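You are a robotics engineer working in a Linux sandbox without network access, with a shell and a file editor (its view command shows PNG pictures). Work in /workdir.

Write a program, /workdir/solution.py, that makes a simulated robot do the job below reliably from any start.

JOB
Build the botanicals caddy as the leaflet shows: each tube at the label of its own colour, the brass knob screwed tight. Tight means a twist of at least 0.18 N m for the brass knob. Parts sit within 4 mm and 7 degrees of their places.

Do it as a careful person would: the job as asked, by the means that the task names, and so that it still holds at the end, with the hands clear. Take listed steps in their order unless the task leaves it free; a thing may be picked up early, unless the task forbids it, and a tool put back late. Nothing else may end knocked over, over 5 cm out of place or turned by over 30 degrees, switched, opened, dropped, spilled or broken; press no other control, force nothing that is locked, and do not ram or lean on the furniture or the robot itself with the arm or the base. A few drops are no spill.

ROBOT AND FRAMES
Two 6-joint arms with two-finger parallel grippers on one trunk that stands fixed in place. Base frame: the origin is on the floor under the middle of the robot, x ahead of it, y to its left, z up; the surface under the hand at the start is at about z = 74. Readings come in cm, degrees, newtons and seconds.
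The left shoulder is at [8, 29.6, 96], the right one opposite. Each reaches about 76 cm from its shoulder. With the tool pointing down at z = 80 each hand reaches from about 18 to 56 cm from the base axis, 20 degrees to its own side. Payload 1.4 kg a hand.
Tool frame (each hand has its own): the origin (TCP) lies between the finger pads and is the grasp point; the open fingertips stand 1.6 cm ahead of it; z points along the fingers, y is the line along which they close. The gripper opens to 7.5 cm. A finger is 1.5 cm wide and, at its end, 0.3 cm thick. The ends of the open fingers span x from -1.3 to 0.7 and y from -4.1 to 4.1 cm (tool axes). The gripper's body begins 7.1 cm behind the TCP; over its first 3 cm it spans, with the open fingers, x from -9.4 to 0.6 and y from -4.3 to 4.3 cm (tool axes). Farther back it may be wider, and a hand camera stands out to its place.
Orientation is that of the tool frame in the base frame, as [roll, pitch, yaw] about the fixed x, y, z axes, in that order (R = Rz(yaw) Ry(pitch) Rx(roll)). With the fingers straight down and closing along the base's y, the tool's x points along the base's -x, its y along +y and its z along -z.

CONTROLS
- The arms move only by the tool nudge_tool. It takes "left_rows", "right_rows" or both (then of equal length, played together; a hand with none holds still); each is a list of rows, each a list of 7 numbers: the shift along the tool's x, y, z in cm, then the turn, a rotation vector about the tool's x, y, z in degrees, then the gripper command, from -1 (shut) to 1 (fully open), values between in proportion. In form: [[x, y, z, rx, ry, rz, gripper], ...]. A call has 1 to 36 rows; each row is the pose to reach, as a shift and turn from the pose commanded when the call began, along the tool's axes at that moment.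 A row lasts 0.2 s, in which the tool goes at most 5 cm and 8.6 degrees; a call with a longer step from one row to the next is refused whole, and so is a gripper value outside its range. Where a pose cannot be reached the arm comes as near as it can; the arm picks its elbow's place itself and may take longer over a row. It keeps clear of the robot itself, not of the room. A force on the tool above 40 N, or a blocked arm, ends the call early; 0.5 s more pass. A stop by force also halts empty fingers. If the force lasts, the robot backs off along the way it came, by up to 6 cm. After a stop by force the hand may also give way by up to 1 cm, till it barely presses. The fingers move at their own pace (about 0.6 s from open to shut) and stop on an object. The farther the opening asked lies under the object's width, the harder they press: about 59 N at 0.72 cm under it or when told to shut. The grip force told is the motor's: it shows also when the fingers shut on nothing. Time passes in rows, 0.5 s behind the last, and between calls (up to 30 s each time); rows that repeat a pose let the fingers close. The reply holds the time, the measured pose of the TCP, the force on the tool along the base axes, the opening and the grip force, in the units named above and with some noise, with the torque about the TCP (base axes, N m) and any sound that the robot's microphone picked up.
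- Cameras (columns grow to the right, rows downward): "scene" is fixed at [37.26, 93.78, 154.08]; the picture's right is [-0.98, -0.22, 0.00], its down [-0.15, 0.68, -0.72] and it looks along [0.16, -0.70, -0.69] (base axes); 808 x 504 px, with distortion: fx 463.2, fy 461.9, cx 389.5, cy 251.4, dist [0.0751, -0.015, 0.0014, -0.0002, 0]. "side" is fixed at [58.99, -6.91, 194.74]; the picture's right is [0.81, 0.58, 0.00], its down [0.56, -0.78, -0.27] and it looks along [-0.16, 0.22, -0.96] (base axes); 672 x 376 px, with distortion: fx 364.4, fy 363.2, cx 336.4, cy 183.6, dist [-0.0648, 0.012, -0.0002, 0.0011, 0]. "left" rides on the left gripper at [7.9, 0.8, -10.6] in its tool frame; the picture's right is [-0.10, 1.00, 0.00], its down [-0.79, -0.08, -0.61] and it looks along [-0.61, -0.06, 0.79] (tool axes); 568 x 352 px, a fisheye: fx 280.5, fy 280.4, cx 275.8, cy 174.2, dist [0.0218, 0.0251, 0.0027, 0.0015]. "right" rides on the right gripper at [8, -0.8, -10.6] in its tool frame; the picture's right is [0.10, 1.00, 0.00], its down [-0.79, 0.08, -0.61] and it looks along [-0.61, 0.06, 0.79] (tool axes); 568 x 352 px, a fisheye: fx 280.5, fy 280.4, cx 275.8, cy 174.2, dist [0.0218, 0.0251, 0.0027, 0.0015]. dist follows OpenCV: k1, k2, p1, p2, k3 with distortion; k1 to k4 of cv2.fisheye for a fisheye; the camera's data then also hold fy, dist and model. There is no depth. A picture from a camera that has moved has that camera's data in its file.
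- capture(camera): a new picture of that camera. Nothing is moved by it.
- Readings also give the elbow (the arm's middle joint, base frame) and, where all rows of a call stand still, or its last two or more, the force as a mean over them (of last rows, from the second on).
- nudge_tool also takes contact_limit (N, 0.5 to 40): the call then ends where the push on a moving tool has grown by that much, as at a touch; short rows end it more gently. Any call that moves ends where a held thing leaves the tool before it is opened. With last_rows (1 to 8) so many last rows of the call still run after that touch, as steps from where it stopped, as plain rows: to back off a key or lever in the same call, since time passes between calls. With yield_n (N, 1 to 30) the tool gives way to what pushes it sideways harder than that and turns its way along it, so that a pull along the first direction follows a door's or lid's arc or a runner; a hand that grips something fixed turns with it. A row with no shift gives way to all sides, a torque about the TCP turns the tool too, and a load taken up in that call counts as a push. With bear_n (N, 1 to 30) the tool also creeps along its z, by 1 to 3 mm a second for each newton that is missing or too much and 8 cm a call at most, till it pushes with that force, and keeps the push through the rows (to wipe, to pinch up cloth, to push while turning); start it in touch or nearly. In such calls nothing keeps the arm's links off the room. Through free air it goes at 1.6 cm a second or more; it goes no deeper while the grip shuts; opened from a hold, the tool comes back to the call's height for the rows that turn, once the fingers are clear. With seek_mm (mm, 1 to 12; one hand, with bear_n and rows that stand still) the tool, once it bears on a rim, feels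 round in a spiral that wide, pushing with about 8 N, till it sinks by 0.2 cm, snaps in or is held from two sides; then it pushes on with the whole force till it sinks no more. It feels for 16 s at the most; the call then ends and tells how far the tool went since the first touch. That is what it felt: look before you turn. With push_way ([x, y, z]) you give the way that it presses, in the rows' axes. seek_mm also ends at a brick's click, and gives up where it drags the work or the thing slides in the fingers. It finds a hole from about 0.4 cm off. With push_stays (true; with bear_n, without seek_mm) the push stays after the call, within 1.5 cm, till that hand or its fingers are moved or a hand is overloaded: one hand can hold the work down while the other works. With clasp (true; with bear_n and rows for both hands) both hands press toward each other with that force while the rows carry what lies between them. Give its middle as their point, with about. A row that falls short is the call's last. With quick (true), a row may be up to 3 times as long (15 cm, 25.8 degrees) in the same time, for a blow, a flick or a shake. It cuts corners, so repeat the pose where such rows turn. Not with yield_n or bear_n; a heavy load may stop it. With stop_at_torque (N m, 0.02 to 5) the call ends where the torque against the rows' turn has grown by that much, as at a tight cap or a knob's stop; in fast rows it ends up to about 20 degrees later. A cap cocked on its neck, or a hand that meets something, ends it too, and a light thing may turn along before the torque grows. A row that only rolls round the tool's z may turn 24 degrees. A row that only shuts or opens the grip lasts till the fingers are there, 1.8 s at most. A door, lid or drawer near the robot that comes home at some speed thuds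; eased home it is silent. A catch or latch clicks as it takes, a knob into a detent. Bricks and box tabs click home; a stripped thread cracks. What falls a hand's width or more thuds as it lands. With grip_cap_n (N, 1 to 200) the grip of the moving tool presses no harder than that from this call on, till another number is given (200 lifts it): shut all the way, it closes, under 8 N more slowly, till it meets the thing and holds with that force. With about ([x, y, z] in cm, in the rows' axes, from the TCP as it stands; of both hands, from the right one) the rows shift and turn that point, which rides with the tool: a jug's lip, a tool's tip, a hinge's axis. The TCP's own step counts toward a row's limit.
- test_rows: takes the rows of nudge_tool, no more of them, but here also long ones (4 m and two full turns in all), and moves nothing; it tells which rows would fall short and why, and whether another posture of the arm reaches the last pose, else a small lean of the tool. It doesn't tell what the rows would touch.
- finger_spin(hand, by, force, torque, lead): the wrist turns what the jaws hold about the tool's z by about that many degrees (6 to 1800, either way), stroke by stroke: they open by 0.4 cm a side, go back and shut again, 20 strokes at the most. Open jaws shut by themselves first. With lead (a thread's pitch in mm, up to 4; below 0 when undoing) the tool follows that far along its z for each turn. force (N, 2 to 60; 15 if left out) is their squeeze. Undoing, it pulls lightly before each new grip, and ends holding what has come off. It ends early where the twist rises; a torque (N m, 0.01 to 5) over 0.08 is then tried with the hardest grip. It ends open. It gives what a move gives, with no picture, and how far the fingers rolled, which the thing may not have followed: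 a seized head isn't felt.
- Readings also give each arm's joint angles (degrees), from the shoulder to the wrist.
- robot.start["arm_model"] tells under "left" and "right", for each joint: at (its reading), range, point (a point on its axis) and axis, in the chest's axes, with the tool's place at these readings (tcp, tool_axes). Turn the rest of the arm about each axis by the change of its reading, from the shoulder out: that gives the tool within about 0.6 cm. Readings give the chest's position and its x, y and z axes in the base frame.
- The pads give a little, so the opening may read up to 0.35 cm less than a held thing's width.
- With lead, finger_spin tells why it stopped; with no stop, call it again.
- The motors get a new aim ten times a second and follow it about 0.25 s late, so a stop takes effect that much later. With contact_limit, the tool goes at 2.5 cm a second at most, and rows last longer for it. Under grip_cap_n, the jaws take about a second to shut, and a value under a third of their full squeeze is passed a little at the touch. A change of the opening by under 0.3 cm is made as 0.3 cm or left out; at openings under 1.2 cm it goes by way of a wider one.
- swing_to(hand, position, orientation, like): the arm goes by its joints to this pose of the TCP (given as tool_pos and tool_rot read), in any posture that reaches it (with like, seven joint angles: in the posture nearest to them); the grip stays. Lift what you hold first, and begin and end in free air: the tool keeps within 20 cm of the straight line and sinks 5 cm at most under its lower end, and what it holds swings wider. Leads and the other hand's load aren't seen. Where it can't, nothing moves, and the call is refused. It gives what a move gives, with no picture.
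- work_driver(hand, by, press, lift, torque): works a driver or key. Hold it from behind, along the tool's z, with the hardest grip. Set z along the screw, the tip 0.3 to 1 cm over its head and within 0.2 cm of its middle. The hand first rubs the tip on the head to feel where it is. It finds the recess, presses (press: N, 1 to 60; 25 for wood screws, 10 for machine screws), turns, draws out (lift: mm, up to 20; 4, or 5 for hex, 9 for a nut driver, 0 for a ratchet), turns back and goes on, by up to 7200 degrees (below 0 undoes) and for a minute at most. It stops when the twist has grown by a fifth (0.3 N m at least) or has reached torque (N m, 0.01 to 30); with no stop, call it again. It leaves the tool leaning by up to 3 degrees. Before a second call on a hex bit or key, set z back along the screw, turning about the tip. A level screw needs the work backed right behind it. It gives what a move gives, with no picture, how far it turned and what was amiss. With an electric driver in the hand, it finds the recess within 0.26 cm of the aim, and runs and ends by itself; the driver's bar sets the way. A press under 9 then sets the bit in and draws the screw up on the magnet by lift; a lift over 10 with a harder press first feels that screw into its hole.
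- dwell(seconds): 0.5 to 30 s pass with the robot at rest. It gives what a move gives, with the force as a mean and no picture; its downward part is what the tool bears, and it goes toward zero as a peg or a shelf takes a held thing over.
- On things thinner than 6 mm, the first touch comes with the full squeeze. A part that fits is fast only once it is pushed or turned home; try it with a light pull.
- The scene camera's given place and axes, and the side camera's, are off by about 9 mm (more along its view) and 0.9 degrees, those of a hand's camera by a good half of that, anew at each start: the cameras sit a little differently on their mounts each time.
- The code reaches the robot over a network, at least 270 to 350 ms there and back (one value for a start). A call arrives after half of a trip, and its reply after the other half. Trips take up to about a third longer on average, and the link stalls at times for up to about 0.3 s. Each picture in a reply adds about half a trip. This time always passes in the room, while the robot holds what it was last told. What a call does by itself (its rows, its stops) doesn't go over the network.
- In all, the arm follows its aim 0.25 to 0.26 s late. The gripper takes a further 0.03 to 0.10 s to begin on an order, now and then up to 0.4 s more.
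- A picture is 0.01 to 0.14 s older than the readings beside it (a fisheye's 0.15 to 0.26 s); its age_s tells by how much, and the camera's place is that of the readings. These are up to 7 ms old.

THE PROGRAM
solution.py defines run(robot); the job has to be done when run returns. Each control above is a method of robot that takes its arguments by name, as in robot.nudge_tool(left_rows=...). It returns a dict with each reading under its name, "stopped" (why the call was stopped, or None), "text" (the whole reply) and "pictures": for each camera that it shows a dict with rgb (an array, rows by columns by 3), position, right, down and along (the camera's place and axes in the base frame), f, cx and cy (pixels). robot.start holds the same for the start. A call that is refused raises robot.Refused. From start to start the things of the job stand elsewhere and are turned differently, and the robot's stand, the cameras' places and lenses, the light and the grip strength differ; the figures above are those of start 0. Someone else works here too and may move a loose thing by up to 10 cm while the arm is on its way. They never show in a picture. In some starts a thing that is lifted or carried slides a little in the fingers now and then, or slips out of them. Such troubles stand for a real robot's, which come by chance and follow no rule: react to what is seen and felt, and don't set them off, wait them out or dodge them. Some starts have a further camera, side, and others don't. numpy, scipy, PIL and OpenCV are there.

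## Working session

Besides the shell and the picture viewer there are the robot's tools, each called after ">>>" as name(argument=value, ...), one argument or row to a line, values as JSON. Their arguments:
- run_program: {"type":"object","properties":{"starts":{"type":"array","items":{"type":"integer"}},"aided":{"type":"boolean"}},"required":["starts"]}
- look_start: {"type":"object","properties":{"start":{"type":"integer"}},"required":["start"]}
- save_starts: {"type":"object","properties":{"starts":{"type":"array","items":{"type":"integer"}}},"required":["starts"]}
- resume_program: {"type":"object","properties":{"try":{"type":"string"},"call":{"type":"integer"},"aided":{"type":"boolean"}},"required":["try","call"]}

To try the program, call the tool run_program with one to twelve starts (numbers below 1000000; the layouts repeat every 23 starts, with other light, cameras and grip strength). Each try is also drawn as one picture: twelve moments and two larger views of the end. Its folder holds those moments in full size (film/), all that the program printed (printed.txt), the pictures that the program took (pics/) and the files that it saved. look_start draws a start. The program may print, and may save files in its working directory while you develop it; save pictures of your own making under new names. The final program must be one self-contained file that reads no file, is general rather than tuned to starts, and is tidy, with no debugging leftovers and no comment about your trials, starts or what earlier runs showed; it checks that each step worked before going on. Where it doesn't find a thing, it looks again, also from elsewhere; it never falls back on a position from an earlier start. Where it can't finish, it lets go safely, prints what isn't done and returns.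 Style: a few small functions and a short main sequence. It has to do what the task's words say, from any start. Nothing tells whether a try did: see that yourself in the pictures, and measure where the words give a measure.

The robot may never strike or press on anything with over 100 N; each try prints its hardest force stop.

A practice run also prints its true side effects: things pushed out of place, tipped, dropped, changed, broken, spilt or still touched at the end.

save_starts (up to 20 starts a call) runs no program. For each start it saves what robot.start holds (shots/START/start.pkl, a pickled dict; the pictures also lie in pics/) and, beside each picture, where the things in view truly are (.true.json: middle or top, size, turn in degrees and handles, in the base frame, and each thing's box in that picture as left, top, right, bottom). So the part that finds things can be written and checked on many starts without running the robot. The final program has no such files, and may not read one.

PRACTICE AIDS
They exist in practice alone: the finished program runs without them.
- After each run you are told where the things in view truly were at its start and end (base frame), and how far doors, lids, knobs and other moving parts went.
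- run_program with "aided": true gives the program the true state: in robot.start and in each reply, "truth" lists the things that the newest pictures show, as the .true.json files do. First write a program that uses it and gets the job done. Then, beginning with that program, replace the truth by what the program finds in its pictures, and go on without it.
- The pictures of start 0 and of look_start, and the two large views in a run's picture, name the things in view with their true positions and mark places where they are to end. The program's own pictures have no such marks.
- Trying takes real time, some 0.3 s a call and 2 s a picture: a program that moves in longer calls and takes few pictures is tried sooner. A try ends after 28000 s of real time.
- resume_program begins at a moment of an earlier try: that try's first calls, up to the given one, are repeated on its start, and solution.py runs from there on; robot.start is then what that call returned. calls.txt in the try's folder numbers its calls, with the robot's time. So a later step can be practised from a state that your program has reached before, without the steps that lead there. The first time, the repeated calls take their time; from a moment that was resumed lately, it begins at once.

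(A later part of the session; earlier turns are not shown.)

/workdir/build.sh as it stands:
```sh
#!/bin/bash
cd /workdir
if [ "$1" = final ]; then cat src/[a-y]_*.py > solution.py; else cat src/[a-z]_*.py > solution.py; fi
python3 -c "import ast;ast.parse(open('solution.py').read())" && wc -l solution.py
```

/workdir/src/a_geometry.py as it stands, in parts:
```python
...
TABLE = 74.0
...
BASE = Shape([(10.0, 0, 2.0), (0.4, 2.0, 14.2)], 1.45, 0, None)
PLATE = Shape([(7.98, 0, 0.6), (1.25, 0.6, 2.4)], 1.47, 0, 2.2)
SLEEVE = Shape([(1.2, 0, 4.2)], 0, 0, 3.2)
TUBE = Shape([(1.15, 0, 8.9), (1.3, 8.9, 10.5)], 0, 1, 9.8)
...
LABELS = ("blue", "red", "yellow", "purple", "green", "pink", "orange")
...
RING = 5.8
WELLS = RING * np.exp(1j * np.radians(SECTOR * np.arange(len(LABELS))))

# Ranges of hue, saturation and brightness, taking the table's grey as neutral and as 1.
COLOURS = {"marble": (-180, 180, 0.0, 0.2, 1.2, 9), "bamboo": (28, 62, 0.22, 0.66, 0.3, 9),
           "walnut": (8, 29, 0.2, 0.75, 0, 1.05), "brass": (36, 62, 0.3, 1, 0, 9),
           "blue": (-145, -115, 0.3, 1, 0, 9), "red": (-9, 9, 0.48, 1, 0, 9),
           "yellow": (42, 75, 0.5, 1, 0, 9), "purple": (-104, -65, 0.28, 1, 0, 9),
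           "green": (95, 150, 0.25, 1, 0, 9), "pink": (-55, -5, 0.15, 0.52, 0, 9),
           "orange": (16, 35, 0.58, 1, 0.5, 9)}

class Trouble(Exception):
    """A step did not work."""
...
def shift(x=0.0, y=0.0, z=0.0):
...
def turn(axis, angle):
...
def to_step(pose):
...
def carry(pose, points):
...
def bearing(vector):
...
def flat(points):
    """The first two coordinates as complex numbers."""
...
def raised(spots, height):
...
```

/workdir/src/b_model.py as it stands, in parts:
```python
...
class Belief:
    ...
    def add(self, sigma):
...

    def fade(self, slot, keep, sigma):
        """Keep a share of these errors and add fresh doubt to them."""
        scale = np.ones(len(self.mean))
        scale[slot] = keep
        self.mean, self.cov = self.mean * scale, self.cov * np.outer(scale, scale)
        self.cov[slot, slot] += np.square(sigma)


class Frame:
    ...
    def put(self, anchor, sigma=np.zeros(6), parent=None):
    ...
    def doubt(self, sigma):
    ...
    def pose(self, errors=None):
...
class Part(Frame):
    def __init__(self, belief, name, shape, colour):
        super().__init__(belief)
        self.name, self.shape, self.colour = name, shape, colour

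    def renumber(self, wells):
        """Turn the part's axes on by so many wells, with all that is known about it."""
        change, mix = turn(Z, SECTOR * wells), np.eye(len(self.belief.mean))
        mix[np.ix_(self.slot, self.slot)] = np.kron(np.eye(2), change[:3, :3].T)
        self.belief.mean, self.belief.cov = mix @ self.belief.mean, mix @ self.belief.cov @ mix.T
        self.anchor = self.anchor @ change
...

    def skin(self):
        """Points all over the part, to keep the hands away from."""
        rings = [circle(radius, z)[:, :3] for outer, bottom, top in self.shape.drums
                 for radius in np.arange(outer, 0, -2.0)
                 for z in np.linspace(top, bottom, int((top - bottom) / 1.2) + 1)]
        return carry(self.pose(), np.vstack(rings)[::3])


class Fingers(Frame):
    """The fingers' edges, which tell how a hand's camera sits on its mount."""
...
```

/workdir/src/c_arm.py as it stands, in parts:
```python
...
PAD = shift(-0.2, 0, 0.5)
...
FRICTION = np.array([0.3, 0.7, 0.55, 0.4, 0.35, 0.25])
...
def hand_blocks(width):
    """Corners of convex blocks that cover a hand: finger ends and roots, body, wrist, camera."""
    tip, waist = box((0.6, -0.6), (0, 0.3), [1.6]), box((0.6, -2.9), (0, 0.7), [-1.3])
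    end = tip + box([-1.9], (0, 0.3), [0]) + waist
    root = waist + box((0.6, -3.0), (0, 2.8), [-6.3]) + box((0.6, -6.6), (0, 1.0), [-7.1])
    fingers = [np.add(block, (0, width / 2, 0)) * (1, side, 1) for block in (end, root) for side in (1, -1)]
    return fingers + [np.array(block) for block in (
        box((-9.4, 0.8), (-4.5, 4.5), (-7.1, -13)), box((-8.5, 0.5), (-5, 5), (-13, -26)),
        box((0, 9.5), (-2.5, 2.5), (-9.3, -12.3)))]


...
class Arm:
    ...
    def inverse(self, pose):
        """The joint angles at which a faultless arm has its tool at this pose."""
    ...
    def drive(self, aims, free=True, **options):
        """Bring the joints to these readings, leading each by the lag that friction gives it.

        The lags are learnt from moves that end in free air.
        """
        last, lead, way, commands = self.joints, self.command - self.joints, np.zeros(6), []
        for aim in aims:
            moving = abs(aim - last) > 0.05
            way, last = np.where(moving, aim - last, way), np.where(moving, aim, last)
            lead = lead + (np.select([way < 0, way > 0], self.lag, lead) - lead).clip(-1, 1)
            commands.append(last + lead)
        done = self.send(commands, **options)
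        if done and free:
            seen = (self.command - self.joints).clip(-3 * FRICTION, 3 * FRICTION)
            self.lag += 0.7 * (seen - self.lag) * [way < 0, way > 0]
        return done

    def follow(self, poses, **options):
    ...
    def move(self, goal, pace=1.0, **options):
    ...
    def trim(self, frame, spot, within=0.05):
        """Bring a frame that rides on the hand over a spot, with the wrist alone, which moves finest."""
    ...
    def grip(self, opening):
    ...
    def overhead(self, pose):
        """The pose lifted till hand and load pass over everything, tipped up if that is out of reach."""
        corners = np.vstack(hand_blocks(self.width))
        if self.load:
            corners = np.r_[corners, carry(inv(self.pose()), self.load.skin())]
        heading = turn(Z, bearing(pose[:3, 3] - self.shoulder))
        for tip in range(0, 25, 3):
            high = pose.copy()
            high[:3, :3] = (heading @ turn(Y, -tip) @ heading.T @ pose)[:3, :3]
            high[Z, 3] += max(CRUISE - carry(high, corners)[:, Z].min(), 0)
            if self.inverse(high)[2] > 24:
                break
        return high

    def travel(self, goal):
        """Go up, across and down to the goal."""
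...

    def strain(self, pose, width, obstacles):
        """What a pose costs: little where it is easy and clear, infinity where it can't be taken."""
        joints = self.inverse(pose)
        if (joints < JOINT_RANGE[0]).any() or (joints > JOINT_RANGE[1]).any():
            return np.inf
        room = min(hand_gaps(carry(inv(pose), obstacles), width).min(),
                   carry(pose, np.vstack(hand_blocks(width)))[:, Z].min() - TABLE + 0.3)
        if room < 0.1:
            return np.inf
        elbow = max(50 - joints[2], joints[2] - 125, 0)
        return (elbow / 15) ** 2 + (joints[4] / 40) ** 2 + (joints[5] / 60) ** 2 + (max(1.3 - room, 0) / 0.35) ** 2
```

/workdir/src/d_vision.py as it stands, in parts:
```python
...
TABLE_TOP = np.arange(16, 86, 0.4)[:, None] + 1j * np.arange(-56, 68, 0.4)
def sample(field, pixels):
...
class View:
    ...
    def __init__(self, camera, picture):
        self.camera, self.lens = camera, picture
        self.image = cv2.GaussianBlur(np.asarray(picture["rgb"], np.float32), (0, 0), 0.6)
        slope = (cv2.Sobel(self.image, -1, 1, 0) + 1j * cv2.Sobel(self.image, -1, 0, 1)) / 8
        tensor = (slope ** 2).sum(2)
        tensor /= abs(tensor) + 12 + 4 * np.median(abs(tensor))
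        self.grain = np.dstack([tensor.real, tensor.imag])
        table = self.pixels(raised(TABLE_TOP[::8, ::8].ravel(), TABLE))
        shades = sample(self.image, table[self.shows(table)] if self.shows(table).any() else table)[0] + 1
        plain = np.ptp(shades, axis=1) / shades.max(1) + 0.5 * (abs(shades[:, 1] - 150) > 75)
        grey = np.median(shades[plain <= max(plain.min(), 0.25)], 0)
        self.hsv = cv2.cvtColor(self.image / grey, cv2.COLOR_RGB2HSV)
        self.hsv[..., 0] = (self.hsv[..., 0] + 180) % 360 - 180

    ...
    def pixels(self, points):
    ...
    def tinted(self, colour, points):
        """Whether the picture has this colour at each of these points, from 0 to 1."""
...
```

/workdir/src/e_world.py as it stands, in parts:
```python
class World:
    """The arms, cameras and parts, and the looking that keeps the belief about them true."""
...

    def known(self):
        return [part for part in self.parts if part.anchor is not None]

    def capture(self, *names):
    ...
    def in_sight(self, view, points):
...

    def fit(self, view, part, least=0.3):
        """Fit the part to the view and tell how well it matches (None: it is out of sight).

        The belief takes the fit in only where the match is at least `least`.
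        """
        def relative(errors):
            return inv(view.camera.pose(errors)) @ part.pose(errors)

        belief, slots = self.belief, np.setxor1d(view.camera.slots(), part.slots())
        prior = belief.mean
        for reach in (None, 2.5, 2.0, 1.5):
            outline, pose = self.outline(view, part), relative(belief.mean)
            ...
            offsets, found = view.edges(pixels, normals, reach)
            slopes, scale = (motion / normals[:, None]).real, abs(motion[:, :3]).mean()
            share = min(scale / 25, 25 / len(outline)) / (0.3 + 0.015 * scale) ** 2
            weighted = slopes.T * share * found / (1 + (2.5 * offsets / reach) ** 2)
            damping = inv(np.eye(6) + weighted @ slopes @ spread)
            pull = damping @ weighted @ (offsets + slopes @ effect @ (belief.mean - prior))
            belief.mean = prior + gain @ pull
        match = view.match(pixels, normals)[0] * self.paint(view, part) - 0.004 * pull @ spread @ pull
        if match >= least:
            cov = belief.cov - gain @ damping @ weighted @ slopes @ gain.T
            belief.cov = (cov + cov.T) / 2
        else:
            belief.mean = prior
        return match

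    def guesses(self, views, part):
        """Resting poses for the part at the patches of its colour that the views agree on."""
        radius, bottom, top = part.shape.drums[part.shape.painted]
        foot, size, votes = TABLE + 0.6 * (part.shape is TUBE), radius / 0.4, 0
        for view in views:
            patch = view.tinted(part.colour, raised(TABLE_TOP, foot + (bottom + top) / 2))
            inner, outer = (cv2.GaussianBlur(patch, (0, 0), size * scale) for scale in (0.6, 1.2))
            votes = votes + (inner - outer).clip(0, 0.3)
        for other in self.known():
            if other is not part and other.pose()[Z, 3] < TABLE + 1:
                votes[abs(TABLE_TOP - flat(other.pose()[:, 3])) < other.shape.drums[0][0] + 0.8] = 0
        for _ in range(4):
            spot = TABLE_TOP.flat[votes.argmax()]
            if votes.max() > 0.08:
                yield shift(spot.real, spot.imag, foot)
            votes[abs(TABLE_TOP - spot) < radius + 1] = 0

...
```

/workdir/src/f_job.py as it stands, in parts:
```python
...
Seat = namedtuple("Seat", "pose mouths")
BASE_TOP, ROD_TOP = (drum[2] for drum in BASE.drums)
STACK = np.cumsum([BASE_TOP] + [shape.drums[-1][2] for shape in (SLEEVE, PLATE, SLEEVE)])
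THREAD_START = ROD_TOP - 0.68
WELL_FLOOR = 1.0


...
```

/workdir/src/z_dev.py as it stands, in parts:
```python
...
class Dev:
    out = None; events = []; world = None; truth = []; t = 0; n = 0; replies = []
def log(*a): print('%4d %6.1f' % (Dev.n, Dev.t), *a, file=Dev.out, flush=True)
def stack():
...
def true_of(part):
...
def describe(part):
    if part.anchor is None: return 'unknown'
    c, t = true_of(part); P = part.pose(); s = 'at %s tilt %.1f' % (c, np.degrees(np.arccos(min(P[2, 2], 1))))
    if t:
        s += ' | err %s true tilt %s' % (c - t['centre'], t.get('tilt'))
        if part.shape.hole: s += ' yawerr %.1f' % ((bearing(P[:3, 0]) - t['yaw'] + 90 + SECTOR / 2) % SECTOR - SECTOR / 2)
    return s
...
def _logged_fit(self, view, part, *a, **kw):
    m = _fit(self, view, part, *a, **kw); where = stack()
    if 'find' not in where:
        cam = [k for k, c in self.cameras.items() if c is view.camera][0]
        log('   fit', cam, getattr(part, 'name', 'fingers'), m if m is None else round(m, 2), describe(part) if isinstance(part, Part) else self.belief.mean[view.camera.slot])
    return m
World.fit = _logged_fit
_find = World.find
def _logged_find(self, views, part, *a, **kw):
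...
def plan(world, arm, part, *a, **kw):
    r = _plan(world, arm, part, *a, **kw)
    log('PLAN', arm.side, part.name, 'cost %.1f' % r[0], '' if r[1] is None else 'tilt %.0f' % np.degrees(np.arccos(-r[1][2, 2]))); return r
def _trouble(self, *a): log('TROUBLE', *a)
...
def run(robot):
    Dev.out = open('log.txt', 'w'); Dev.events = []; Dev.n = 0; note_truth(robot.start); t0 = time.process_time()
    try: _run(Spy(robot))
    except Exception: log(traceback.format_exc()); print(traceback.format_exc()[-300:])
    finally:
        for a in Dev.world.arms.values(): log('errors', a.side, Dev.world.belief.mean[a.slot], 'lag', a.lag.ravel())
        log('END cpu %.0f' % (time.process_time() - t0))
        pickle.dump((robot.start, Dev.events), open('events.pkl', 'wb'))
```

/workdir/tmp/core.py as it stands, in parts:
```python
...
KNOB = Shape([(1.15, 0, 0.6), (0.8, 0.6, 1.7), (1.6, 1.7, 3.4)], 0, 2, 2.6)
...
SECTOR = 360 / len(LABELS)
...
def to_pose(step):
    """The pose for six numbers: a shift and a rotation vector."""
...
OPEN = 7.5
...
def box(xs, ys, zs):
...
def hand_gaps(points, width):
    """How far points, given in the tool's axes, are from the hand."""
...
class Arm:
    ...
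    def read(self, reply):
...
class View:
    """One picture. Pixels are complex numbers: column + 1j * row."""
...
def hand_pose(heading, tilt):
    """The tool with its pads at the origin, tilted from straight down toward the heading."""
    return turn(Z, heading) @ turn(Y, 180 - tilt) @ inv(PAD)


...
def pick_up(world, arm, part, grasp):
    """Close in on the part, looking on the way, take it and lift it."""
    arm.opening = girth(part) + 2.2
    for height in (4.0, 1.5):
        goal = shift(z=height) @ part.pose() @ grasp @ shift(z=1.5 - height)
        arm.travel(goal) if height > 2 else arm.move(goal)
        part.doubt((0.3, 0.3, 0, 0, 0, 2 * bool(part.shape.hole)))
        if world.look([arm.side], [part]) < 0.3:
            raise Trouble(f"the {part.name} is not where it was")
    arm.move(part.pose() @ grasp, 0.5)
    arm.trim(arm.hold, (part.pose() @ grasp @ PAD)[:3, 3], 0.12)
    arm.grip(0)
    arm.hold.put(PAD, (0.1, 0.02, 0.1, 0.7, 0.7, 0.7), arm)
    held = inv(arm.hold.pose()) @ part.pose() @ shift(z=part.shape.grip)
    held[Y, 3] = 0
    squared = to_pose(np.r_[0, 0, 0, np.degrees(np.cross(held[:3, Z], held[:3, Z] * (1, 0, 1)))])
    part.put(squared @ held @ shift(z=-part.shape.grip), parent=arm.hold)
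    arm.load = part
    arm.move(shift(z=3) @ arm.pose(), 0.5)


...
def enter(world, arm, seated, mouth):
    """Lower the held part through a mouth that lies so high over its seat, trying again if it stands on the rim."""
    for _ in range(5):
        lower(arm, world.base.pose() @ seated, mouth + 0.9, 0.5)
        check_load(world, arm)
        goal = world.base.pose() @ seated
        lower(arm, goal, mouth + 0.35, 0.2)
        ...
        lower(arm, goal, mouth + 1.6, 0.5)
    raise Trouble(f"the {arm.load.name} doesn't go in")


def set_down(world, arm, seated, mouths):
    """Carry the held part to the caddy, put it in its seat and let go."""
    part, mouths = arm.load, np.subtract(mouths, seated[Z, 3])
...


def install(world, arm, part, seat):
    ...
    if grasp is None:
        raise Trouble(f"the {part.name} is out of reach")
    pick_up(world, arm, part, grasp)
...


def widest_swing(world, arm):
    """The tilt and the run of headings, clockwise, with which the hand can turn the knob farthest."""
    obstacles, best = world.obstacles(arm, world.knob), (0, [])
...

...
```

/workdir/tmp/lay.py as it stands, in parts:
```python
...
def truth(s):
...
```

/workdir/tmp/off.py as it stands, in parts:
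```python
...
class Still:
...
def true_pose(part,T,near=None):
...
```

```bash
cd /workdir && python3 - <<'EOF'
p='src/a_geometry.py';s=open(p).read()
s=s.replace('''0.58, 1, 0.5, 9)}''','''0.58, 1, 0.5, 9), "grey": (-180, 180, 0.0, 0.2, 0, 9)}''')
open(p,'w').write(s)

p='src/b_model.py';s=open(p).read()
s=s.replace('''    def fade(self''','''    @property
    def state(self):
        return self.mean, self.cov

    @state.setter
    def state(self, state):
        self.mean, self.cov = state

    def fade(self''',1)
s=s.replace('''    def skin(self):
        """Points all over the part, to keep the hands away from."""''','''    def skin(self, pose=None):
        """Points all over the part, to keep the hands away from."""''')
s=s.replace("carry(self.pose(), np.vstack(rings)[::3])","carry(self.pose() if pose is None else pose, np.vstack(rings)[::3])")
open(p,'w').write(s)

p='src/e_world.py';s=open(p).read()
i=s.index('    def guesses(')
s=s[:i]+'''    def track(self, views, part):
        """Follow a part that may have shifted a little, and tell how well it matches at best."""
        loose, drift = part, np.array([1, 1, 0, 0, 0, 5 * bool(part.shape.hole)]) * 0.02
        if part.parent not in (None, self.base):
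            loose, drift = part.parent, np.array([1, 0.2, 1, 2, 10, 2]) * 0.025
        before, tries = self.belief.state, []
        for scale, handicap in ((1, 0), (25, 0.04)):
            self.belief.state = before
            loose.doubt(drift * scale)
            matches = [match for view in views if (match := self.fit(view, part)) is not None] or [0]
            tries.append((np.mean(matches) - handicap, max(matches), self.belief.state))
        _, match, self.belief.state = max(tries, key=lambda entry: entry[0])
        if match < SEEN:
            self.belief.state = before
        return match >= SEEN

    def look(self, cameras, *parts):
        """Take pictures and follow these parts in them."""
        views = self.capture(*cameras)
        for part in parts:
            if not self.track(views, part):
                raise Trouble(f"the {part.name} is not where it should be")

    def guesses(self, views, part, last=None):
        """Votes and resting poses for the part, at the lone patches of its colour in the views."""
        marker, lift = (self.plate, STACK[1]) if self.plate.parent is part else (part, 0)
        radius, bottom, top = marker.shape.drums[marker.shape.painted]
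        foot, votes = TABLE + 0.6 * (part.shape is TUBE), 0
        level = raised(TABLE_TOP, foot + lift + (bottom + top) / 2)
        steps = np.arange(-int(2.5 * radius + 8), int(2.5 * radius + 9)) * 0.4
        beyond = abs(steps[:, None] + 1j * steps) - radius
        inside, around = (np.float32(zone) / zone.sum() for zone in (beyond < 0, abs(beyond - 2.2) < 1))
        for view in views:
            patch = view.tinted(marker.colour, level)
            lone = (cv2.filter2D(patch, -1, inside) - 1.8 * cv2.filter2D(patch, -1, around)).clip(0, 1)
            votes += lone * (1 if part.shape is TUBE else cv2.filter2D(view.tinted("grey", level), -1, around) ** 2)
        if last is not None:
            votes *= np.exp(-abs(TABLE_TOP - flat(last[:, 3])) / 60)
        for _ in range(6):
            spot = TABLE_TOP.flat[votes.argmax()]
            if votes.max() > 0.08:
                yield votes.max(), shift(spot.real, spot.imag, foot) @ turn(Z, 0 if last is None else bearing(last[:, X]))
            votes[abs(TABLE_TOP - spot) < radius + 1] = 0

    def crowded(self, part):
        """Whether the part would stand where another one does."""
        return any(norm((other.pose() - part.pose())[:2, 3]) < other.shape.drums[0][0] + 1
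                   for other in self.known() if other is not part and other.parent is None)

    def find(self, views, part):
        """Look for the part all over the table; it counts as found where two views show it."""
        sigma = (2, 2, 0.05, 0.05, 0.05, 18) if part.shape.hole else (0.6, 0.6, 0.05, 0.3, 0.3, 0)
        before, best = self.belief.state, (1.0, None, self.belief.state)
        for votes, guess in list(self.guesses(views, part, part.pose() if part.anchor is not None else None)):
            self.belief.state = before
            part.put(guess, sigma)
            matches = [match for view in views if (match := self.fit(view, part) or 0) >= SEEN]
            if len(matches) > 1 and sum(matches) + votes > best[0] and not self.crowded(part):
                best = sum(matches) + votes, guess, self.belief.state
        _, part.anchor, self.belief.state = best
        if part is self.base and part.anchor is not None and not self.read_labels(views):
            part.anchor = None

    def read_labels(self, views):
        """Turn the base's axes so that its wells lie at the labels in their order, if these are clear."""
        strip = np.add.outer((8.1, 8.55, 9.0), 1j * np.linspace(-2, 2, 9)).ravel()
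        spots = carry(self.base.pose(), raised(np.outer(WELLS / RING, strip).ravel(), BASE_TOP))
        tints = 0
        for view in views:
            hue, depth, _ = cv2.cvtColor(sample(view.image, view.pixels(spots)) / view.grey, cv2.COLOR_RGB2HSV)[0].T
            tints += (np.exp(1j * np.radians(hue)) * depth * self.in_sight(view, spots)).reshape(len(WELLS), -1).mean(1)
        wanted = np.exp(1j * np.radians([np.mean(COLOURS[colour][:2]) for colour in LABELS]))
        votes = [np.vdot(wanted - wanted.mean(), np.roll(tints, -step)).real for step in range(len(WELLS))]
        self.base.renumber(np.argmax(votes))
        return max(votes) > 1.3 * sorted(votes)[-2] + 0.1

    def obstacles(self, arm, *but):
        """Points on everything that this arm has to keep clear of, with room around the other hand."""
        other = next(other for other in self.arms.values() if other is not arm)
        around = np.array(box(range(-12, 13, 2), range(-10, 11, 2), range(-28, 5, 2)))
        around = around[abs(hand_gaps(around, OPEN) - 1.5) < 1]
        return np.vstack([carry(other.pose(), around)] + [part.skin() for part in self.known() if part not in but])


'''
s=s.replace("return [part for part in self.parts if part.anchor is not None]","return [part for part in self.parts if part.anchor is not None and (part.parent or part).anchor is not None]")
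s=s.replace("def fit(self, view, part, least=0.3):","def fit(self, view, part):").replace("match >= least","match >= SEEN").replace("where the match is at least `least`","where the match is good")
s="SEEN = 0.33\n\n\n"+s
open(p,'w').write(s)
p='src/d_vision.py';s=open(p).read()
s=s.replace("        grey = np.median","        self.grey = np.median").replace("self.image / grey","self.image / self.grey");open(p,'w').write(s)

p='src/f_job.py';s=open(p).read()
k='''BASE_TOP, ROD_TOP = (drum[2] for drum in BASE.drums)
STACK = np.cumsum([BASE_TOP] + [shape.drums[-1][2] for shape in (SLEEVE, PLATE, SLEEVE)])
THREAD_START = ROD_TOP - 0.68
WELL_FLOOR = 1.0
'''
s=s.replace(k,'');open(p,'w').write(s)
p='src/a_geometry.py';s=open(p).read()
s=s.replace('\n# Ranges of hue',k+'\n# Ranges of hue');open(p,'w').write(s)
EOF
cd tmp; cat > t3.py <<'EOF'
from off import *
from multiprocessing import Pool
def one(a):
    n,cams=a
    r=Still(n);w=World(r);T=truth(n);V=w.capture(*cams);t0=time.time();s=''
    for v in V[-2:]: w.fit(v,Fingers(w.belief,np.eye(4),parent=v.camera.parent))
    for p in w.parts:
        w.find(V,p)
        if p.anchor is None: s+=' NO:'+p.name[:3];continue
        tp=true_pose(p,T,p.pose()[:3,3]);e=norm(tp[:2,3]-p.pose()[:2,3])
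        if p is w.base and abs(to_step(inv(tp)@p.pose())[5])>5: s+=' YAW'
        if e>3: s+=' BAD:%s %s'%(p.name,p.pose()[:2,3].round())
    return '%d%s;'%(n,s) if s else ''
with Pool(2) as P:
    for s in P.imap(one,[(n,('scene','left','right')) for n in range(40)]): print(s,end=' ',flush=True)
EOF
time OMP_NUM_THREADS=1 python3 t3.py
```

```text
0 NO:pin;  2 NO:kno; 3 NO:ora; 4 NO:red NO:pur NO:pin NO:ora;  6 NO:pur;    10 NO:upp; 11 NO:blu NO:red NO:yel NO:pur NO:pin NO:ora; 12 NO:blu NO:pin NO:ora NO:upp BAD:knob [51. 52.]; 13 NO:yel; 14 NO:blu;  16 NO:pin NO:upp;   19 NO:blu NO:red NO:yel NO:pur NO:gre NO:pin NO:kno;  21 NO:kno;  23 NO:pin NO:upp; 24 NO:red NO:pur NO:ora NO:kno; 25 NO:blu NO:red NO:gre NO:pin NO:ora;  27 NO:blu NO:pur; 28 NO:pur NO:ora; 29 NO:blu NO:pur;   32 NO:pin; 33 NO:pur; 34 NO:red NO:pur NO:ora NO:upp; 35 NO:ora; 36 NO:kno; 37 NO:kno; 38 NO:red NO:yel; 39 NO:red NO:pur NO:ora; 
real	2m45.907s
user	5m16.464s
sys	0m7.016s
```

```bash
cd /workdir && python3 - <<'EOF'
p='src/c_arm.py';s=open(p).read()
s=s.replace("box((0, 9.5), (-2.5, 2.5), (-9.3, -12.3))","box((0, 9.2), (-2.5, 2.5), (-9.8, -12.3))")
s=s.replace(".min() - TABLE + 0.3)",".min() - TABLE)")
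s=s.replace("clip(-3 * FRICTION, 3 * FRICTION)","clip(-2.5, 2.5)").replace("self.lag += 0.7 *","self.lag += 0.85 *")
s=s.replace('''            if self.inverse(high)[2] > 24:
''','''            joints = self.inverse(high)
            if joints[2] > 24 and joints[3] < 92:
''')
s=s.replace('''    def strain(self, pose, width, obstacles):
        """What a pose costs: little where it is easy and clear, infinity where it can't be taken."""
''','''    def strain(self, pose, width, obstacles, rise=0):
        """What a pose and a rise from it cost: little where easy and clear, infinity where impossible."""
        if rise:
            return self.strain(pose, width, obstacles) + self.strain(shift(z=rise) @ pose, width, obstacles)
''')
open(p,'w').write(s)
p='src/b_model.py';s=open(p).read()
s=s.replace('''name, shape, colour

''','''name, shape, colour
        self.girth = 2 * shape.drums[-1][0]
        self.seat = self.mouths = None

    def assign(self, seat, *mouths):
        """Give the part its place on the base, and the heights at which it meets the rod or a hole."""
        self.seat, self.mouths = seat, np.subtract(mouths, seat[Z, 3])

''',1)
open(p,'w').write(s)
EOF
cat > src/f_job.py <<'EOF'
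# ---------------------------------------------------------------- looking around

# Places for a hand to look from: ahead of, outward from and above its shoulder, heading, tilt.
LOOKOUTS = ((22, 2, 1, -12, 12), (26, -8, 6, -15, 32), (20, -10, -2, -35, 0), (26, 14, 4, 5, 24))
# Places to see the caddy from: heading, tilt, distance from the rod, height over the table.
BEARINGS = ((35, 25, 20, 24), (10, 40, 14, 19), (75, 20, 10, 24), (35, 35, 6, 19))
WATCH = (68, 35, 18, 18.5)


def hand_pose(heading, tilt):
    """The tool with its pads at the origin, tilted from straight down toward the heading."""
    return turn(Z, heading) @ turn(Y, 180 - tilt) @ inv(PAD)


def go_lookout(arm, place=LOOKOUTS[0]):
    ahead, out, above, heading, tilt = place
    spot = arm.shoulder + (ahead, out * arm.outward, above)
    arm.travel(arm.overhead(shift(*spot) @ hand_pose(heading * arm.outward, tilt)))


def go_watch(world, arm, place=WATCH):
    heading, tilt, distance, height = place
    spot = shift(*world.base.pose()[:3, 3]) @ turn(Z, -heading * arm.outward) @ shift(-distance, 0, height)
    goal = arm.overhead(spot @ hand_pose(0, tilt))
    if norm((goal - arm.pose())[:, 3]) > 2:
        arm.opening = OPEN
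        arm.travel(goal)


def survey(world, parts):
    """Check that these parts are where they were, and look from several places for those that aren't."""
    lost = set()
    for place in LOOKOUTS:
        for arm in world.arms.values():
            go_lookout(arm, place)
        views = world.capture(*sorted(world.cameras, key=lambda name: name in world.arms))
        lost = [part for part in parts if part not in world.known() or not world.track(views, part)]
        for part in lost:
            world.find(views, part)
        if all(part.anchor is not None for part in lost):
            return


def take_bearing(world, arm, place):
    """Look at the base from one more place, to learn the errors of the arm and its camera."""
    if world.base.anchor is None:
        raise Trouble("the base is nowhere to be seen")
    go_watch(world, arm, place)
    world.look([arm.side], world.base)


def get_bearings(world):
    for side, arm in world.arms.items():
        view = View(world.cameras[side], world.robot.start["pictures"][side])
        world.fit(view, Fingers(world.belief, np.eye(4), parent=arm))
    survey(world, [world.base])
    for arm in world.arms.values():
        for place in BEARINGS:
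            persist(world, world.base, take_bearing, arm, place)
        go_lookout(arm)
    survey(world, world.parts)


def persist(world, part, step, *details):
    """Do a step with a part; where it fails, see what has changed and try again."""
    for _ in range(5):
        try:
            return step(world, *details)
        except Trouble as trouble:
            print(f"Looking again: {trouble}.")
        for arm in world.arms.values():
            if arm.load and arm.width < 1.5:
                let_go(world, arm, part.seat)
        loose = [other for other in world.known() if other.parent is None]
        held = [arm.load for arm in world.arms.values()]
        survey(world, [other for other in world.parts if other in [world.base, part, *loose] and other not in held])
    return step(world, *details)


# ---------------------------------------------------------------- moving the parts

SPINS = [turn(Z, SECTOR * step / 6) for step in range(6 * len(WELLS))]


def plan(world, arm, part, obstacles):
    """The cost of the best grasp for both taking and seating the part, and that grasp in its axes."""
    seat, best = world.base.pose() @ part.seat, (np.inf, None)
    for tips in (0, 1):
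        for tilt in range(10, 71, 5):
            grasp = shift(z=part.shape.grip + 0.5 * tips) @ hand_pose(0, tilt) @ shift(z=-0.5 * tips)
            pick = [arm.strain(part.pose() @ spin @ grasp, part.girth + 2.2, obstacles, 3) for spin in SPINS]
            place = [arm.strain(seat @ spin @ grasp, part.girth + 1, obstacles, part.mouths[0] + 1) for spin in SPINS]
            place = np.tile(np.reshape(place, (-1, 6)).min(0), len(WELLS)) if part.shape.hole else min(place)
            costs = np.add(pick, place) + ((tilt - 35) / 20) ** 2
            if costs.min() < best[0]:
                best = costs.min(), SPINS[costs.argmin()] @ grasp
        if best[0] < 40:
            break
    return best[0] + 40 * tips, best[1]


def pick_up(world, arm, part):
    """Close in on the part, looking on the way, take it and lift it."""
    grasp = plan(world, arm, part, world.obstacles(arm, part))[1]
    if grasp is None:
        raise Trouble(f"the {part.name} is out of reach")
    arm.opening = part.girth + 2.2
    arm.travel(shift(z=4) @ part.pose() @ grasp @ shift(z=-2.5))
    world.look([arm.side], part)
    arm.move(shift(z=1.5) @ part.pose() @ grasp)
    world.look([arm.side], part)
    arm.move(part.pose() @ grasp, 0.4)
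    arm.trim(arm.hold, (part.pose() @ grasp @ PAD)[:3, 3], 0.15)
    held, arm.origin = inv(arm.pose() @ PAD) @ part.pose() @ shift(z=part.shape.grip), arm.pose()
    arm.grip(0)
    # The closing pads centre the part and square it to themselves.
    held[Y, 3] = 0
    squaring = to_pose(np.r_[0, 0, 0, np.degrees(np.cross(held[:3, Z], held[:3, Z] * (1, 0, 1)))])
    arm.hold.put(PAD, (0.12, 0.02, 0.12, 0.7, 1.0, 1.0), arm)
    part.put(squaring @ held @ shift(z=-part.shape.grip), parent=arm.hold)
    arm.load = part
    arm.move(shift(z=3) @ arm.pose(), 0.5)


def lower(arm, goal, height, pace, **options):
    """Move the held part to this height above the goal, and tell the height that it got to."""
    arm.move(goal @ shift(z=height) @ inv(arm.load.pose()) @ arm.pose(), pace, **options)
    return (inv(goal) @ arm.load.pose())[Z, 3]


def enter(world, arm, seat, mouth):
    """Lower the held part through a mouth so high over its seat, trying again if it stands on the rim."""
    marks = [part for part in (world.base, world.plate) if world.base in (part, part.parent)]
    for _ in range(4):
        lower(arm, world.base.pose() @ seat, mouth + 1.0, 0.4)
        world.look(world.arms, *marks, arm.load)
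        goal = world.base.pose() @ seat
        lower(arm, goal, mouth + 0.4, 0.2)
        arm.trim(arm.load, goal[:3, 3])
        if lower(arm, goal, mouth - 1.2, 0.2, free=False) < mouth - 0.4:
            return
        lower(arm, goal, mouth + 1.8, 0.5)
    raise Trouble(f"the {arm.load.name} doesn't go in")


def let_go(world, arm, seat):
    part, arm.load = arm.load, None
    arm.grip(part.girth + 1)
    arm.hold.put(PAD, parent=arm)
    part.put(seat, (0.1, 0.1, 0.2, 1.5, 1.5, 2 * bool(part.shape.hole)), world.base)
    arm.move(shift(z=3) @ arm.pose(), 0.7)


def set_down(world, arm):
    """Carry the held part to the caddy, put it in its seat and let go."""
    part, obstacles = arm.load, world.obstacles(arm, arm.load)
    grasp = inv(part.pose()) @ arm.pose()
    seats = [part.seat @ spin for spin in SPINS[::6 if part.shape.hole else 1]]
    costs = [arm.strain(world.base.pose() @ seat @ grasp, part.girth + 1, obstacles, part.mouths[0] + 1) for seat in seats]
    if min(costs) == np.inf:
        raise Trouble(f"the place of the {part.name} is out of reach")
    seat = seats[np.argmin(costs)]
    arm.travel(world.base.pose() @ seat @ shift(z=part.mouths[0] + 2.2) @ grasp)
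    world.look(world.arms, world.base, part)
    for mouth in part.mouths:
        enter(world, arm, seat, mouth)
    lower(arm, world.base.pose() @ seat, 0, 0.6, free=False)
    let_go(world, arm, seat)
    world.look(world.arms, world.base, part)


def in_place(world, part):
    if part.parent is not world.base:
        return False
    off = inv(world.base.pose() @ part.anchor) @ part.pose()
    middle = (0, 0, part.shape.drums[-1][2] / 2)
    return norm(carry(off, middle) - middle) < 0.55 and norm(to_step(off)[3:]) < 6


def install(world, arm, part):
    if part not in world.known() or world.base.anchor is None:
        raise Trouble(f"the {part.name} or the base is nowhere to be seen")
    if not in_place(world, part):
        go_watch(world, world.other(arm))
        if not arm.load:
            pick_up(world, arm, part)
        set_down(world, arm)
    if not in_place(world, part):
        raise Trouble(f"the {part.name} doesn't sit right")


def urgency(world, arm, tube, tubes):
    """How much harder this tube would be to put in last than now."""
    if tube.anchor is None:
        return -np.inf
    others = [other.skin(world.base.pose() @ other.seat) for other in tubes if other is not tube]
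    last = plan(world, arm, tube, np.vstack([world.obstacles(arm, *tubes), *others]))[0]
    return min(last, 200) - plan(world, arm, tube, world.obstacles(arm, tube))[0]


# ---------------------------------------------------------------- the knob

def widest_swing(world, arm):
    """The tilt and the run of headings, clockwise, with which the hand can turn the knob farthest."""
    obstacles, best = world.obstacles(arm, world.knob), (0, [])
    obstacles = obstacles[abs(flat(obstacles - world.base.pose()[:3, 3])) > 2]
    centre = shift(*carry(world.base.pose(), (0, 0, THREAD_START + KNOB.grip)))
    for tilt in range(20, 66, 5):
        run = []
        for heading in bearing(centre[:3, 3] - arm.shoulder) + np.arange(56, -57, -4):
            run = run + [heading] if arm.strain(centre @ hand_pose(heading, tilt), 5.0, obstacles) < 4 else []
            best = max(best, (tilt, run), key=lambda swing: len(swing[1]))
    return best


def tighten(world, arm):
    tilt, headings = widest_swing(world, arm)
    height = THREAD_START
    for stroke in range(26):
        centre = shift(*carry(world.base.pose(), (0, 0, height + KNOB.grip)))
        swing = [centre @ hand_pose(heading, tilt) for heading in headings]
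        arm.grip(5.0)
        arm.follow(swing[::-1]) if stroke else arm.travel(swing[0])
        arm.move(swing[0])
        arm.grip(0)
        if not arm.follow(swing, free=False, stop_at_torque=0.3):
            break
        height = max(height - 0.125 * np.ptp(headings) / 360, STACK[3])
    arm.grip(5.0)
    arm.move(shift(z=4) @ arm.pose())
    world.knob.put(shift(z=height), (0.05, 0.05, 0.3, 0.5, 0.5, 0), world.base)
    world.look(world.arms, world.base, world.knob)


def run(robot):
    world = World(robot)
    left, right = world.arms.values()
    get_bearings(world)
    sleeves = sorted(world.sleeves, key=lambda part: -norm(part.pose()[:3, 3] - left.shoulder))
    for part, height in zip((sleeves[0], world.plate, sleeves[1]), STACK):
        part.assign(shift(z=height), ROD_TOP)
        persist(world, part, install, left, part)
    go_watch(world, left)
    tubes = list(world.tubes)
    for tube, well in zip(tubes, WELLS):
        tube.assign(shift(well.real, well.imag, WELL_FLOOR), STACK[1] + PLATE.drums[0][2], BASE_TOP)
    while tubes:
        tube = max(tubes, key=lambda tube: urgency(world, right, tube, tubes))
        persist(world, tube, install, right, tube)
        tubes.remove(tube)
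    world.knob.assign(shift(z=THREAD_START), ROD_TOP)
    persist(world, world.knob, install, left, world.knob)
    go_lookout(right)
    tighten(world, left)
    go_lookout(left)
    world.look(world.cameras, *world.parts)
EOF
python3 - <<'EOF'
p='/workdir/src/e_world.py';s=open(p).read()
s=s.replace('''        other = next(other for other in self.arms.values() if other is not arm)
''','').replace("[carry(other.pose(), around)] + [part.skin() for part in self.known() if part not in but])","[carry(self.other(arm).pose(), around), *parts])").replace("        return np.vstack([carry(self.other","        parts = [part.skin() for part in self.known() if part not in but]\n        return np.vstack([carry(self.other")
s=s.replace('''    def known(self)''','''    def other(self, arm):
        return self.arms["right" if arm.side == "left" else "left"]

    def known(self)''')
open(p,'w').write(s)
p='/workdir/src/z_dev.py';s=open(p).read()
s=s.replace("    if 'find' not in where:","    Dev.m.append('-' if m is None else '%.2f' % m)\n    if 'find' not in where and 'track' not in where:").replace("replies = []\ndef log","replies = []; m = []\ndef log")
s=s.replace("_find = World.find",'''_track = World.track
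def _logged_track(self, views, part, *a, **kw):
    Dev.m = []; ok = _track(self, views, part, *a, **kw); log('   track', part.name, 'ok' if ok else 'LOST', ' '.join(Dev.m), describe(part)); return ok
World.track = _logged_track
_find = World.find''')
s=s.replace("    if part.anchor is None: return 'unknown'","    if part not in Dev.world.known(): return 'unknown'")
s=s.replace("""s += ' | err %s true tilt %s' % (c - t['centre'], t.get('tilt'))""","""e = c - t['centre']; b = Dev.world.base
        if part is not b and b.anchor is not None and true_of(b)[1]: e = e - true_of(b)[0] + true_of(b)[1]['centre']
        s += ' | err %s tt %s' % (e, t.get('tilt'))""")
s=s.replace("    log('PLAN'","    if 'urgency' in stack(): return r\n    log('PLAN'")
s=s.replace("print(traceback.format_exc()[-300:])","print(traceback.format_exc()[-100:])")
open(p,'w').write(s)
EOF
cd /workdir; ./build.sh
```

```text
1074 solution.py
```

>>> run_program(
  starts=[4,2,9],
  aided=true,
)

```text
start 4: the program ran to its end; ended at 1324 s after 704 calls; force stops 0; side effects: bc knob is still touched; picture: runs/008_start4/film.png
truly, at the start (base frame, cm): marble caddy base middle [49.2, -1.2, 81.1], turned -88.0 degrees; walnut sleeve middle [54.7, 17.3, 76.1], turned -64.0 degrees; walnut sleeve middle [35.6, 38.3, 76.1], turned 80.0 degrees; bamboo guide plate middle [34.3, 22.2, 75.2], turned -66.0 degrees; blue-capped pea flower tube middle [40.8, -31.4, 79.8], turned -116.0 degrees; red-capped hibiscus tube middle [52.3, -27.6, 79.8], turned -114.0 degrees; yellow-capped chamomile tube middle [40.9, -25.8, 79.8], turned -98.0 degrees; purple-capped lavender tube middle [53.1, -22.1, 79.8], turned -96.0 degrees; green-capped mint tube middle [41.0, -20.2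, 79.8], turned -80.0 degrees; pink-capped rose tube middle [40.7, -37.0, 79.8], turned -71.0 degrees; orange-capped calendula tube middle [51.5, -33.1, 79.8], turned -69.0 degrees; brass knob middle [43.8, 42.4, 75.8], turned 107.0 degrees; bamboo tube holder middle [40.9, -28.6, 75.3], turned -91.0 degrees
truly, at the end (base frame, cm): marble caddy base middle [49.2, -1.2, 81.1], turned -88.0 degrees; walnut sleeve middle [49.3, -1.2, 84.7], turned 32.0 degrees; bamboo guide plate middle [49.2, -1.2, 81.4], turned -89.0 degrees; blue-capped pea flower tube middle [43.5, -1.4, 80.1], turned -82.0 degrees; red-capped hibiscus tube middle [45.8, -5.9, 80.1], turned -88.0 degrees; yellow-capped chamomile tube middle [50.6, -6.8, 80.1], turned -80.0 degrees; purple-capped lavender tube middle [54.7, -3.5, 80.1], turned -61.0 degrees; green-capped mint tube middle [54.4, 1.4, 80.1], turned -53.0 degrees; pink-capped rose tube middle [50.3, 4.6, 80.1], turned -10.0 degrees; orange-capped calendula tube middle [45.4, 3.3, 80.1], turned -16.0 degrees; brass knob middle [49.5, -1.5, 91.5], turned 50.0 degrees; bamboo tube holder middle [40.8, -28.6, 75.3], turned -91.0 degrees; bamboo tube holder middle [52.2, -27.6, 75.3], turned -98.0 degrees; leaflet middle [80.9, -3.7, 87.3], turned -80.0 degrees
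Looking again: the green tube is not where it should be.
Looking again: the green tube is not where it should be.
Looking again: the green tube is not where it should be.
Looking again: the green tube is not where it should be.
Looking again: the green tube is not where it should be.
Looking again: the knob doesn't go in.
Looking again: the knob doesn't go in.
Looking again: the knob doesn't go in.
Looking again: the knob doesn't go in.
Looking again: the knob doesn't go in.

    raise Trouble(f"the {arm.load.name} doesn't go in")
<run_path>.Trouble: the knob doesn't go in

start 2: the program ran to its end; ended at 1100 s after 576 calls; force stops 0; side effects: bc knob is still touched; picture: runs/008_start2/film.png
truly, at the start (base frame, cm): marble caddy base middle [52.3, -1.7, 81.1], turned -90.0 degrees; walnut sleeve middle [42.1, 36.6, 76.1], turned -78.0 degrees; walnut sleeve middle [55.2, 39.4, 76.1], turned 154.0 degrees; bamboo guide plate middle [48.7, 23.5, 75.2], turned -78.0 degrees; blue-capped pea flower tube middle [36.5, -25.9, 79.8], turned -108.0 degrees; red-capped hibiscus tube middle [49.6, -26.5, 79.8], turned -96.0 degrees; yellow-capped chamomile tube middle [35.8, -20.4, 79.8], turned -90.0 degrees; purple-capped lavender tube middle [48.7, -21.0, 79.8], turned -78.0 degrees; green-capped mint tube middle [35.1, -14.8, 79.8], turned -72.0 degrees; pink-capped rose tube middle [37.2, -31.5, 79.8], turned -63.0 degrees; orange-capped calendula tube middle [50.6, -32.1, 79.8], turned -51.0 degrees; brass knob middle [69.9, 39.9, 75.8], turned 51.0 degrees; bamboo tube holder middle [36.2, -23.1, 75.3], turned -83.0 degrees; bamboo tube holder middle [49.6, -26.5, 75.3], turned -80.0 degrees; bamboo valve holder middle [-12.0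, -58.7, 75.1], turned 180.0 degrees
truly, at the end (base frame, cm): marble caddy base middle [52.4, -1.8, 81.1], turned -90.0 degrees; walnut sleeve middle [52.4, -1.8, 84.7], turned -122.0 degrees; walnut sleeve middle [52.4, -1.7, 78.1], turned 124.0 degrees; bamboo guide plate middle [52.3, -1.7, 81.4], turned -89.0 degrees; blue-capped pea flower tube middle [46.7, -1.9, 80.1], turned -81.0 degrees; red-capped hibiscus tube middle [48.9, -6.4, 80.1], turned -74.0 degrees; yellow-capped chamomile tube middle [53.8, -7.3, 80.1], turned -80.0 degrees; purple-capped lavender tube middle [57.7, -4.4, 80.1], turned -43.0 degrees; green-capped mint tube middle [57.7, 0.8, 80.1], turned -62.0 degrees; pink-capped rose tube middle [53.7, 4.0, 80.1], turned -53.0 degrees; orange-capped calendula tube middle [48.7, 2.8, 80.1], turned -17.0 degrees; brass knob middle [52.2, -1.9, 91.7], turned 5.0 degrees; bamboo tube holder middle [49.5, -26.6, 75.3], turned -80.0 degrees; bamboo tube holder middle [36.0, -23.2, 75.3], turned -83.0 degrees; leaflet middle [76.8, -2.0, 87.3], turned -97.0 degrees
Looking again: the knob doesn't go in.
Looking again: the knob doesn't go in.
Looking again: the knob doesn't go in.
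Looking again: the knob doesn't go in.
Looking again: the knob doesn't go in.

    raise Trouble(f"the {arm.load.name} doesn't go in")
<run_path>.Trouble: the knob doesn't go in

start 9: the program ran to its end; ended at 1362 s after 589 calls; force stops 0; side effects: none; picture: runs/008_start9/film.png
truly, at the start (base frame, cm): marble caddy base middle [55.3, 5.0, 81.1], turned 75.0 degrees; walnut sleeve middle [40.7, 33.9, 76.1], turned 117.0 degrees; walnut sleeve middle [49.7, 50.5, 76.1], turned 41.0 degrees; bamboo guide plate middle [57.8, 29.1, 75.2], turned 81.0 degrees; blue-capped pea flower tube middle [37.6, -25.0, 79.8], turned -106.0 degrees; red-capped hibiscus tube middle [62.1, -20.4, 79.8], turned -83.0 degrees; yellow-capped chamomile tube middle [36.7, -19.5, 79.8], turned -88.0 degrees; purple-capped lavender tube middle [59.9, -15.3, 79.8], turned -65.0 degrees; green-capped mint tube middle [35.8, -13.9, 79.8], turned -70.0 degrees; pink-capped rose tube middle [38.4, -30.5, 79.8], turned -61.0 degrees; orange-capped calendula tube middle [64.3, -25.6, 79.8], turned -38.0 degrees; brass knob middle [55.0, 42.8, 75.8], turned -167.0 degrees; bamboo tube holder middle [37.1, -22.2, 75.3], turned -81.0 degrees; bamboo tube holder middle [62.1, -20.4, 75.3], turned -67.0 degrees
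truly, at the end (base frame, cm): marble caddy base middle [55.4, 5.0, 81.1], turned 75.0 degrees; walnut sleeve middle [55.3, 5.0, 84.7], turned 7.0 degrees; bamboo guide plate middle [55.3, 5.0, 81.4], turned 75.0 degrees; blue-capped pea flower tube middle [61.0, 3.5, 80.1], turned -44.0 degrees; red-capped hibiscus tube middle [60.0, 8.5, 80.1], turned -64.0 degrees; yellow-capped chamomile tube middle [55.5, 10.8, 80.1], turned -78.0 degrees; purple-capped lavender tube middle [50.9, 8.8, 80.1], turned -45.0 degrees; green-capped mint tube middle [49.6, 4.0, 80.1], turned -60.0 degrees; pink-capped rose tube middle [52.6, -0.2, 80.1], turned -24.0 degrees; orange-capped calendula tube middle [57.7, -0.3, 80.1], turned -11.0 degrees; brass knob middle [55.3, 5.0, 88.6], turned 101.0 degrees; bamboo tube holder middle [37.1, -22.2, 75.3], turned -81.0 degrees; bamboo tube holder middle [61.6, -20.5, 75.3], turned -66.0 degrees
Looking again: the lower sleeve is not where it should be.
Looking again: the knob doesn't go in.
Looking again: the knob doesn't go in.
rt.name} is not where it should be")
<run_path>.Trouble: the upper sleeve is not where it should be
```

```bash
cd /workdir; cat > lg.sh <<'EOF'
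#!/bin/bash
# compact log view: lg.sh RUN  (reads log, strips joint misses)
sed -E 's/ q \[[^]]*\]//; s/  */ /g; s/\[ /[/g; s/ \]/]/g; s/persist\///; s/set_down\///; s/, /,/g' runs/$1*/log.txt
EOF
chmod +x lg.sh; ./lg.sh 008_start2 | sed -n '/PLAN left knob/,$p' | grep -v "track base\|track guide\|trim" | head -18; ./lg.sh 008_start9 | grep -A1 "tighten 2\|tighten 1" | grep -v "move\|grip\|^--" | grep -v "w 4.9\|w 5" | cut -c1-250 | tail -22 | awk 'NR<4||NR>15'
```

```text
 319 626.6 PLAN left knob cost 0.6 tilt 50
 320 633.7 l pick_up/travel 29 [68.1 39.9 82.7] miss [0.16 0.11 0.82] F [1.7,-0.7,1.9] [-0.01,0.06,-0.04] w 5.4
 321 633.7 track knob ok 0.19 0.34 at [69.39 40.3 75.77] tilt 0.1 | err [-0.93 0.49 0.08] tt 0
 322 636.6 l pick_up/move 7 [68.8 40.2 77.9] miss [-0.11 -0.04 -0.37] F [-2.2,-0.9,0.4] [0.02,0.06,-0.05] w 5.4
 323 636.6 track knob ok 0.40 0.44 at [69.39 40.25 75.77] tilt 0.1 | err [-0.94 0.45 0.07] tt 0
 324 639.3 l pick_up/move 6 [68.9 40.4 76.9] miss [0.01 0.2 0.17] F [-0.8,-1.9,0.5] [-0.02,0.06,0.0] w 5.4
 326 641.8 l pick_up/grip 1 [68.8 40.2 76.8] F [-4.0,-1.1,1.7] [0.01,-0.01,0.02] w 3.08
 327 644.6 l pick_up/move 9 [68. 40. 78.1] miss [-0.78 -0.12 -1.57] F [1.4,0.4,-3.7] [0.02,-0.03,-0.01] w 3.08
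 328 651.6 l travel 31 [52. -1.2 91.9] miss [-0.28 0.26 -1.16] F [-3.4,3.0,-1.9] [0.0,0.02,-0.02] w 3.08
 330 651.6 track knob ok 0.48 0.15 0.49 0.24 at [52.38 -1.36 90.64] tilt 3.3 | err [-0.54 0.22 0.05] tt 1
 331 654.7 l enter/lower/move 4 [52. -1.4 92.] miss [-0.22 0.17 0.07] F [4.9,-2.2,-1.3] [0.05,0.09,0.0] w 3.08
 333 654.7 track knob ok 0.44 0.01 0.44 0.00 at [52.47 -1.67 90.9] tilt 1.1 | err [-0.55 0.22 0.11] tt 1
 334 658.5 l enter/lower/move 6 [52.2 -1.5 91.2] miss [-0.07 0.1 -0.21] F [0.7,-0.1,-0.4] [0.05,0.06,-0.02] w 3.08
 338 665.1 l enter/lower/move 9 [52.6 -1.8 91.] miss [0.32 -0.28 1.26] F [-0.9,0.0,2.3] [0.12,0.13,-0.01] w 3.08
 339 667.1 l enter/lower/move 6 [52.3 -1.6 92.8] miss [0.06 -0.07 0.12] F [1.8,-1.0,-3.2] [-0.04,-0.01,-0.03] w 3.08
 340 669.0 l enter/lower/move 5 [52.2 -1.6 92.1] miss [-0.09 -0.07 0.04] F [-0.6,0.4,0.9] [0.05,-0.01,0.0] w 3.08
 342 669.0 track knob ok 0.44 -0.09 0.44 -0.04 at [52.58 -2. 91.01] tilt 0.3 | err [-0.61 0.21 0.12] tt 2
 343 672.7 l enter/lower/move 6 [52.1 -1.5 91.3] miss [-0.1 0.18 -0.05] F [0.4,0.4,0.3] [0.02,0.06,0.0] w 3.08
 480 960.6 l tighten 29 [55.5 4.8 90.3] miss [0.09 0.06 0.] F [-10.4,3.6,-0.4] [-0.21,-0.23,0.1] w 3.1
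 485 980.5 l tighten 29 [55.3 5.1 90.6] miss [-0.04 0.35 0.4] F [-3.8,1.9,0.3] [-0.06,0.29,0.07] w 3.1
 490 998.8 l tighten 29 [55.4 5. 89.7] miss [0.01 0.33 -0.46] F [-9.2,2.6,-0.1] [-0.08,-0.13,0.08] w 3.12
 555 1253.5 l tighten 29 [55.4 5. 89.6] miss [0.1 0.3 -0.03] F [-7.8,3.0,-0.7] [-0.18,-0.13,0.11] w 3.1
 560 1273.0 l tighten 29 [55.4 4.8 89.7] miss [0.05 0.14 0.16] F [-5.0,2.0,-0.4] [-0.11,0.18,0.07] w 3.1
 565 1291.8 l tighten 29 [55.4 4.9 89.5] miss [0.08 0.26 -0.] F [-11.0,3.2,0.1] [-0.18,-0.34,0.05] w 3.1
 570 1312.8 l tighten 29 [55.5 4.8 89.6] miss [0.16 0.06 0.05] F [-2.1,-0.1,-0.8] [0.08,0.19,0.41] w 3.1
 575 1331.6 l tighten 29 [55.5 4.9 89.6] miss [0.17 0.18 0.08] F [-9.8,1.8,-1.9] [0.02,0.04,0.59] w 3.1
 580 1349.3 l tighten 29 [55.5 4.4 89.9] miss [0.31 -0.14 0.15] F [0.8,-0.6,0.2] [0.07,0.06,-0.11] w 3.1
 580 1349.3 !! stopped in row 17 (left hand): the torque grew by the amount asked; the commanded pose is now the measured one ['stopped in row 17 (left hand): the torque grew by the amount asked; the commanded pose is now the measured one']
```

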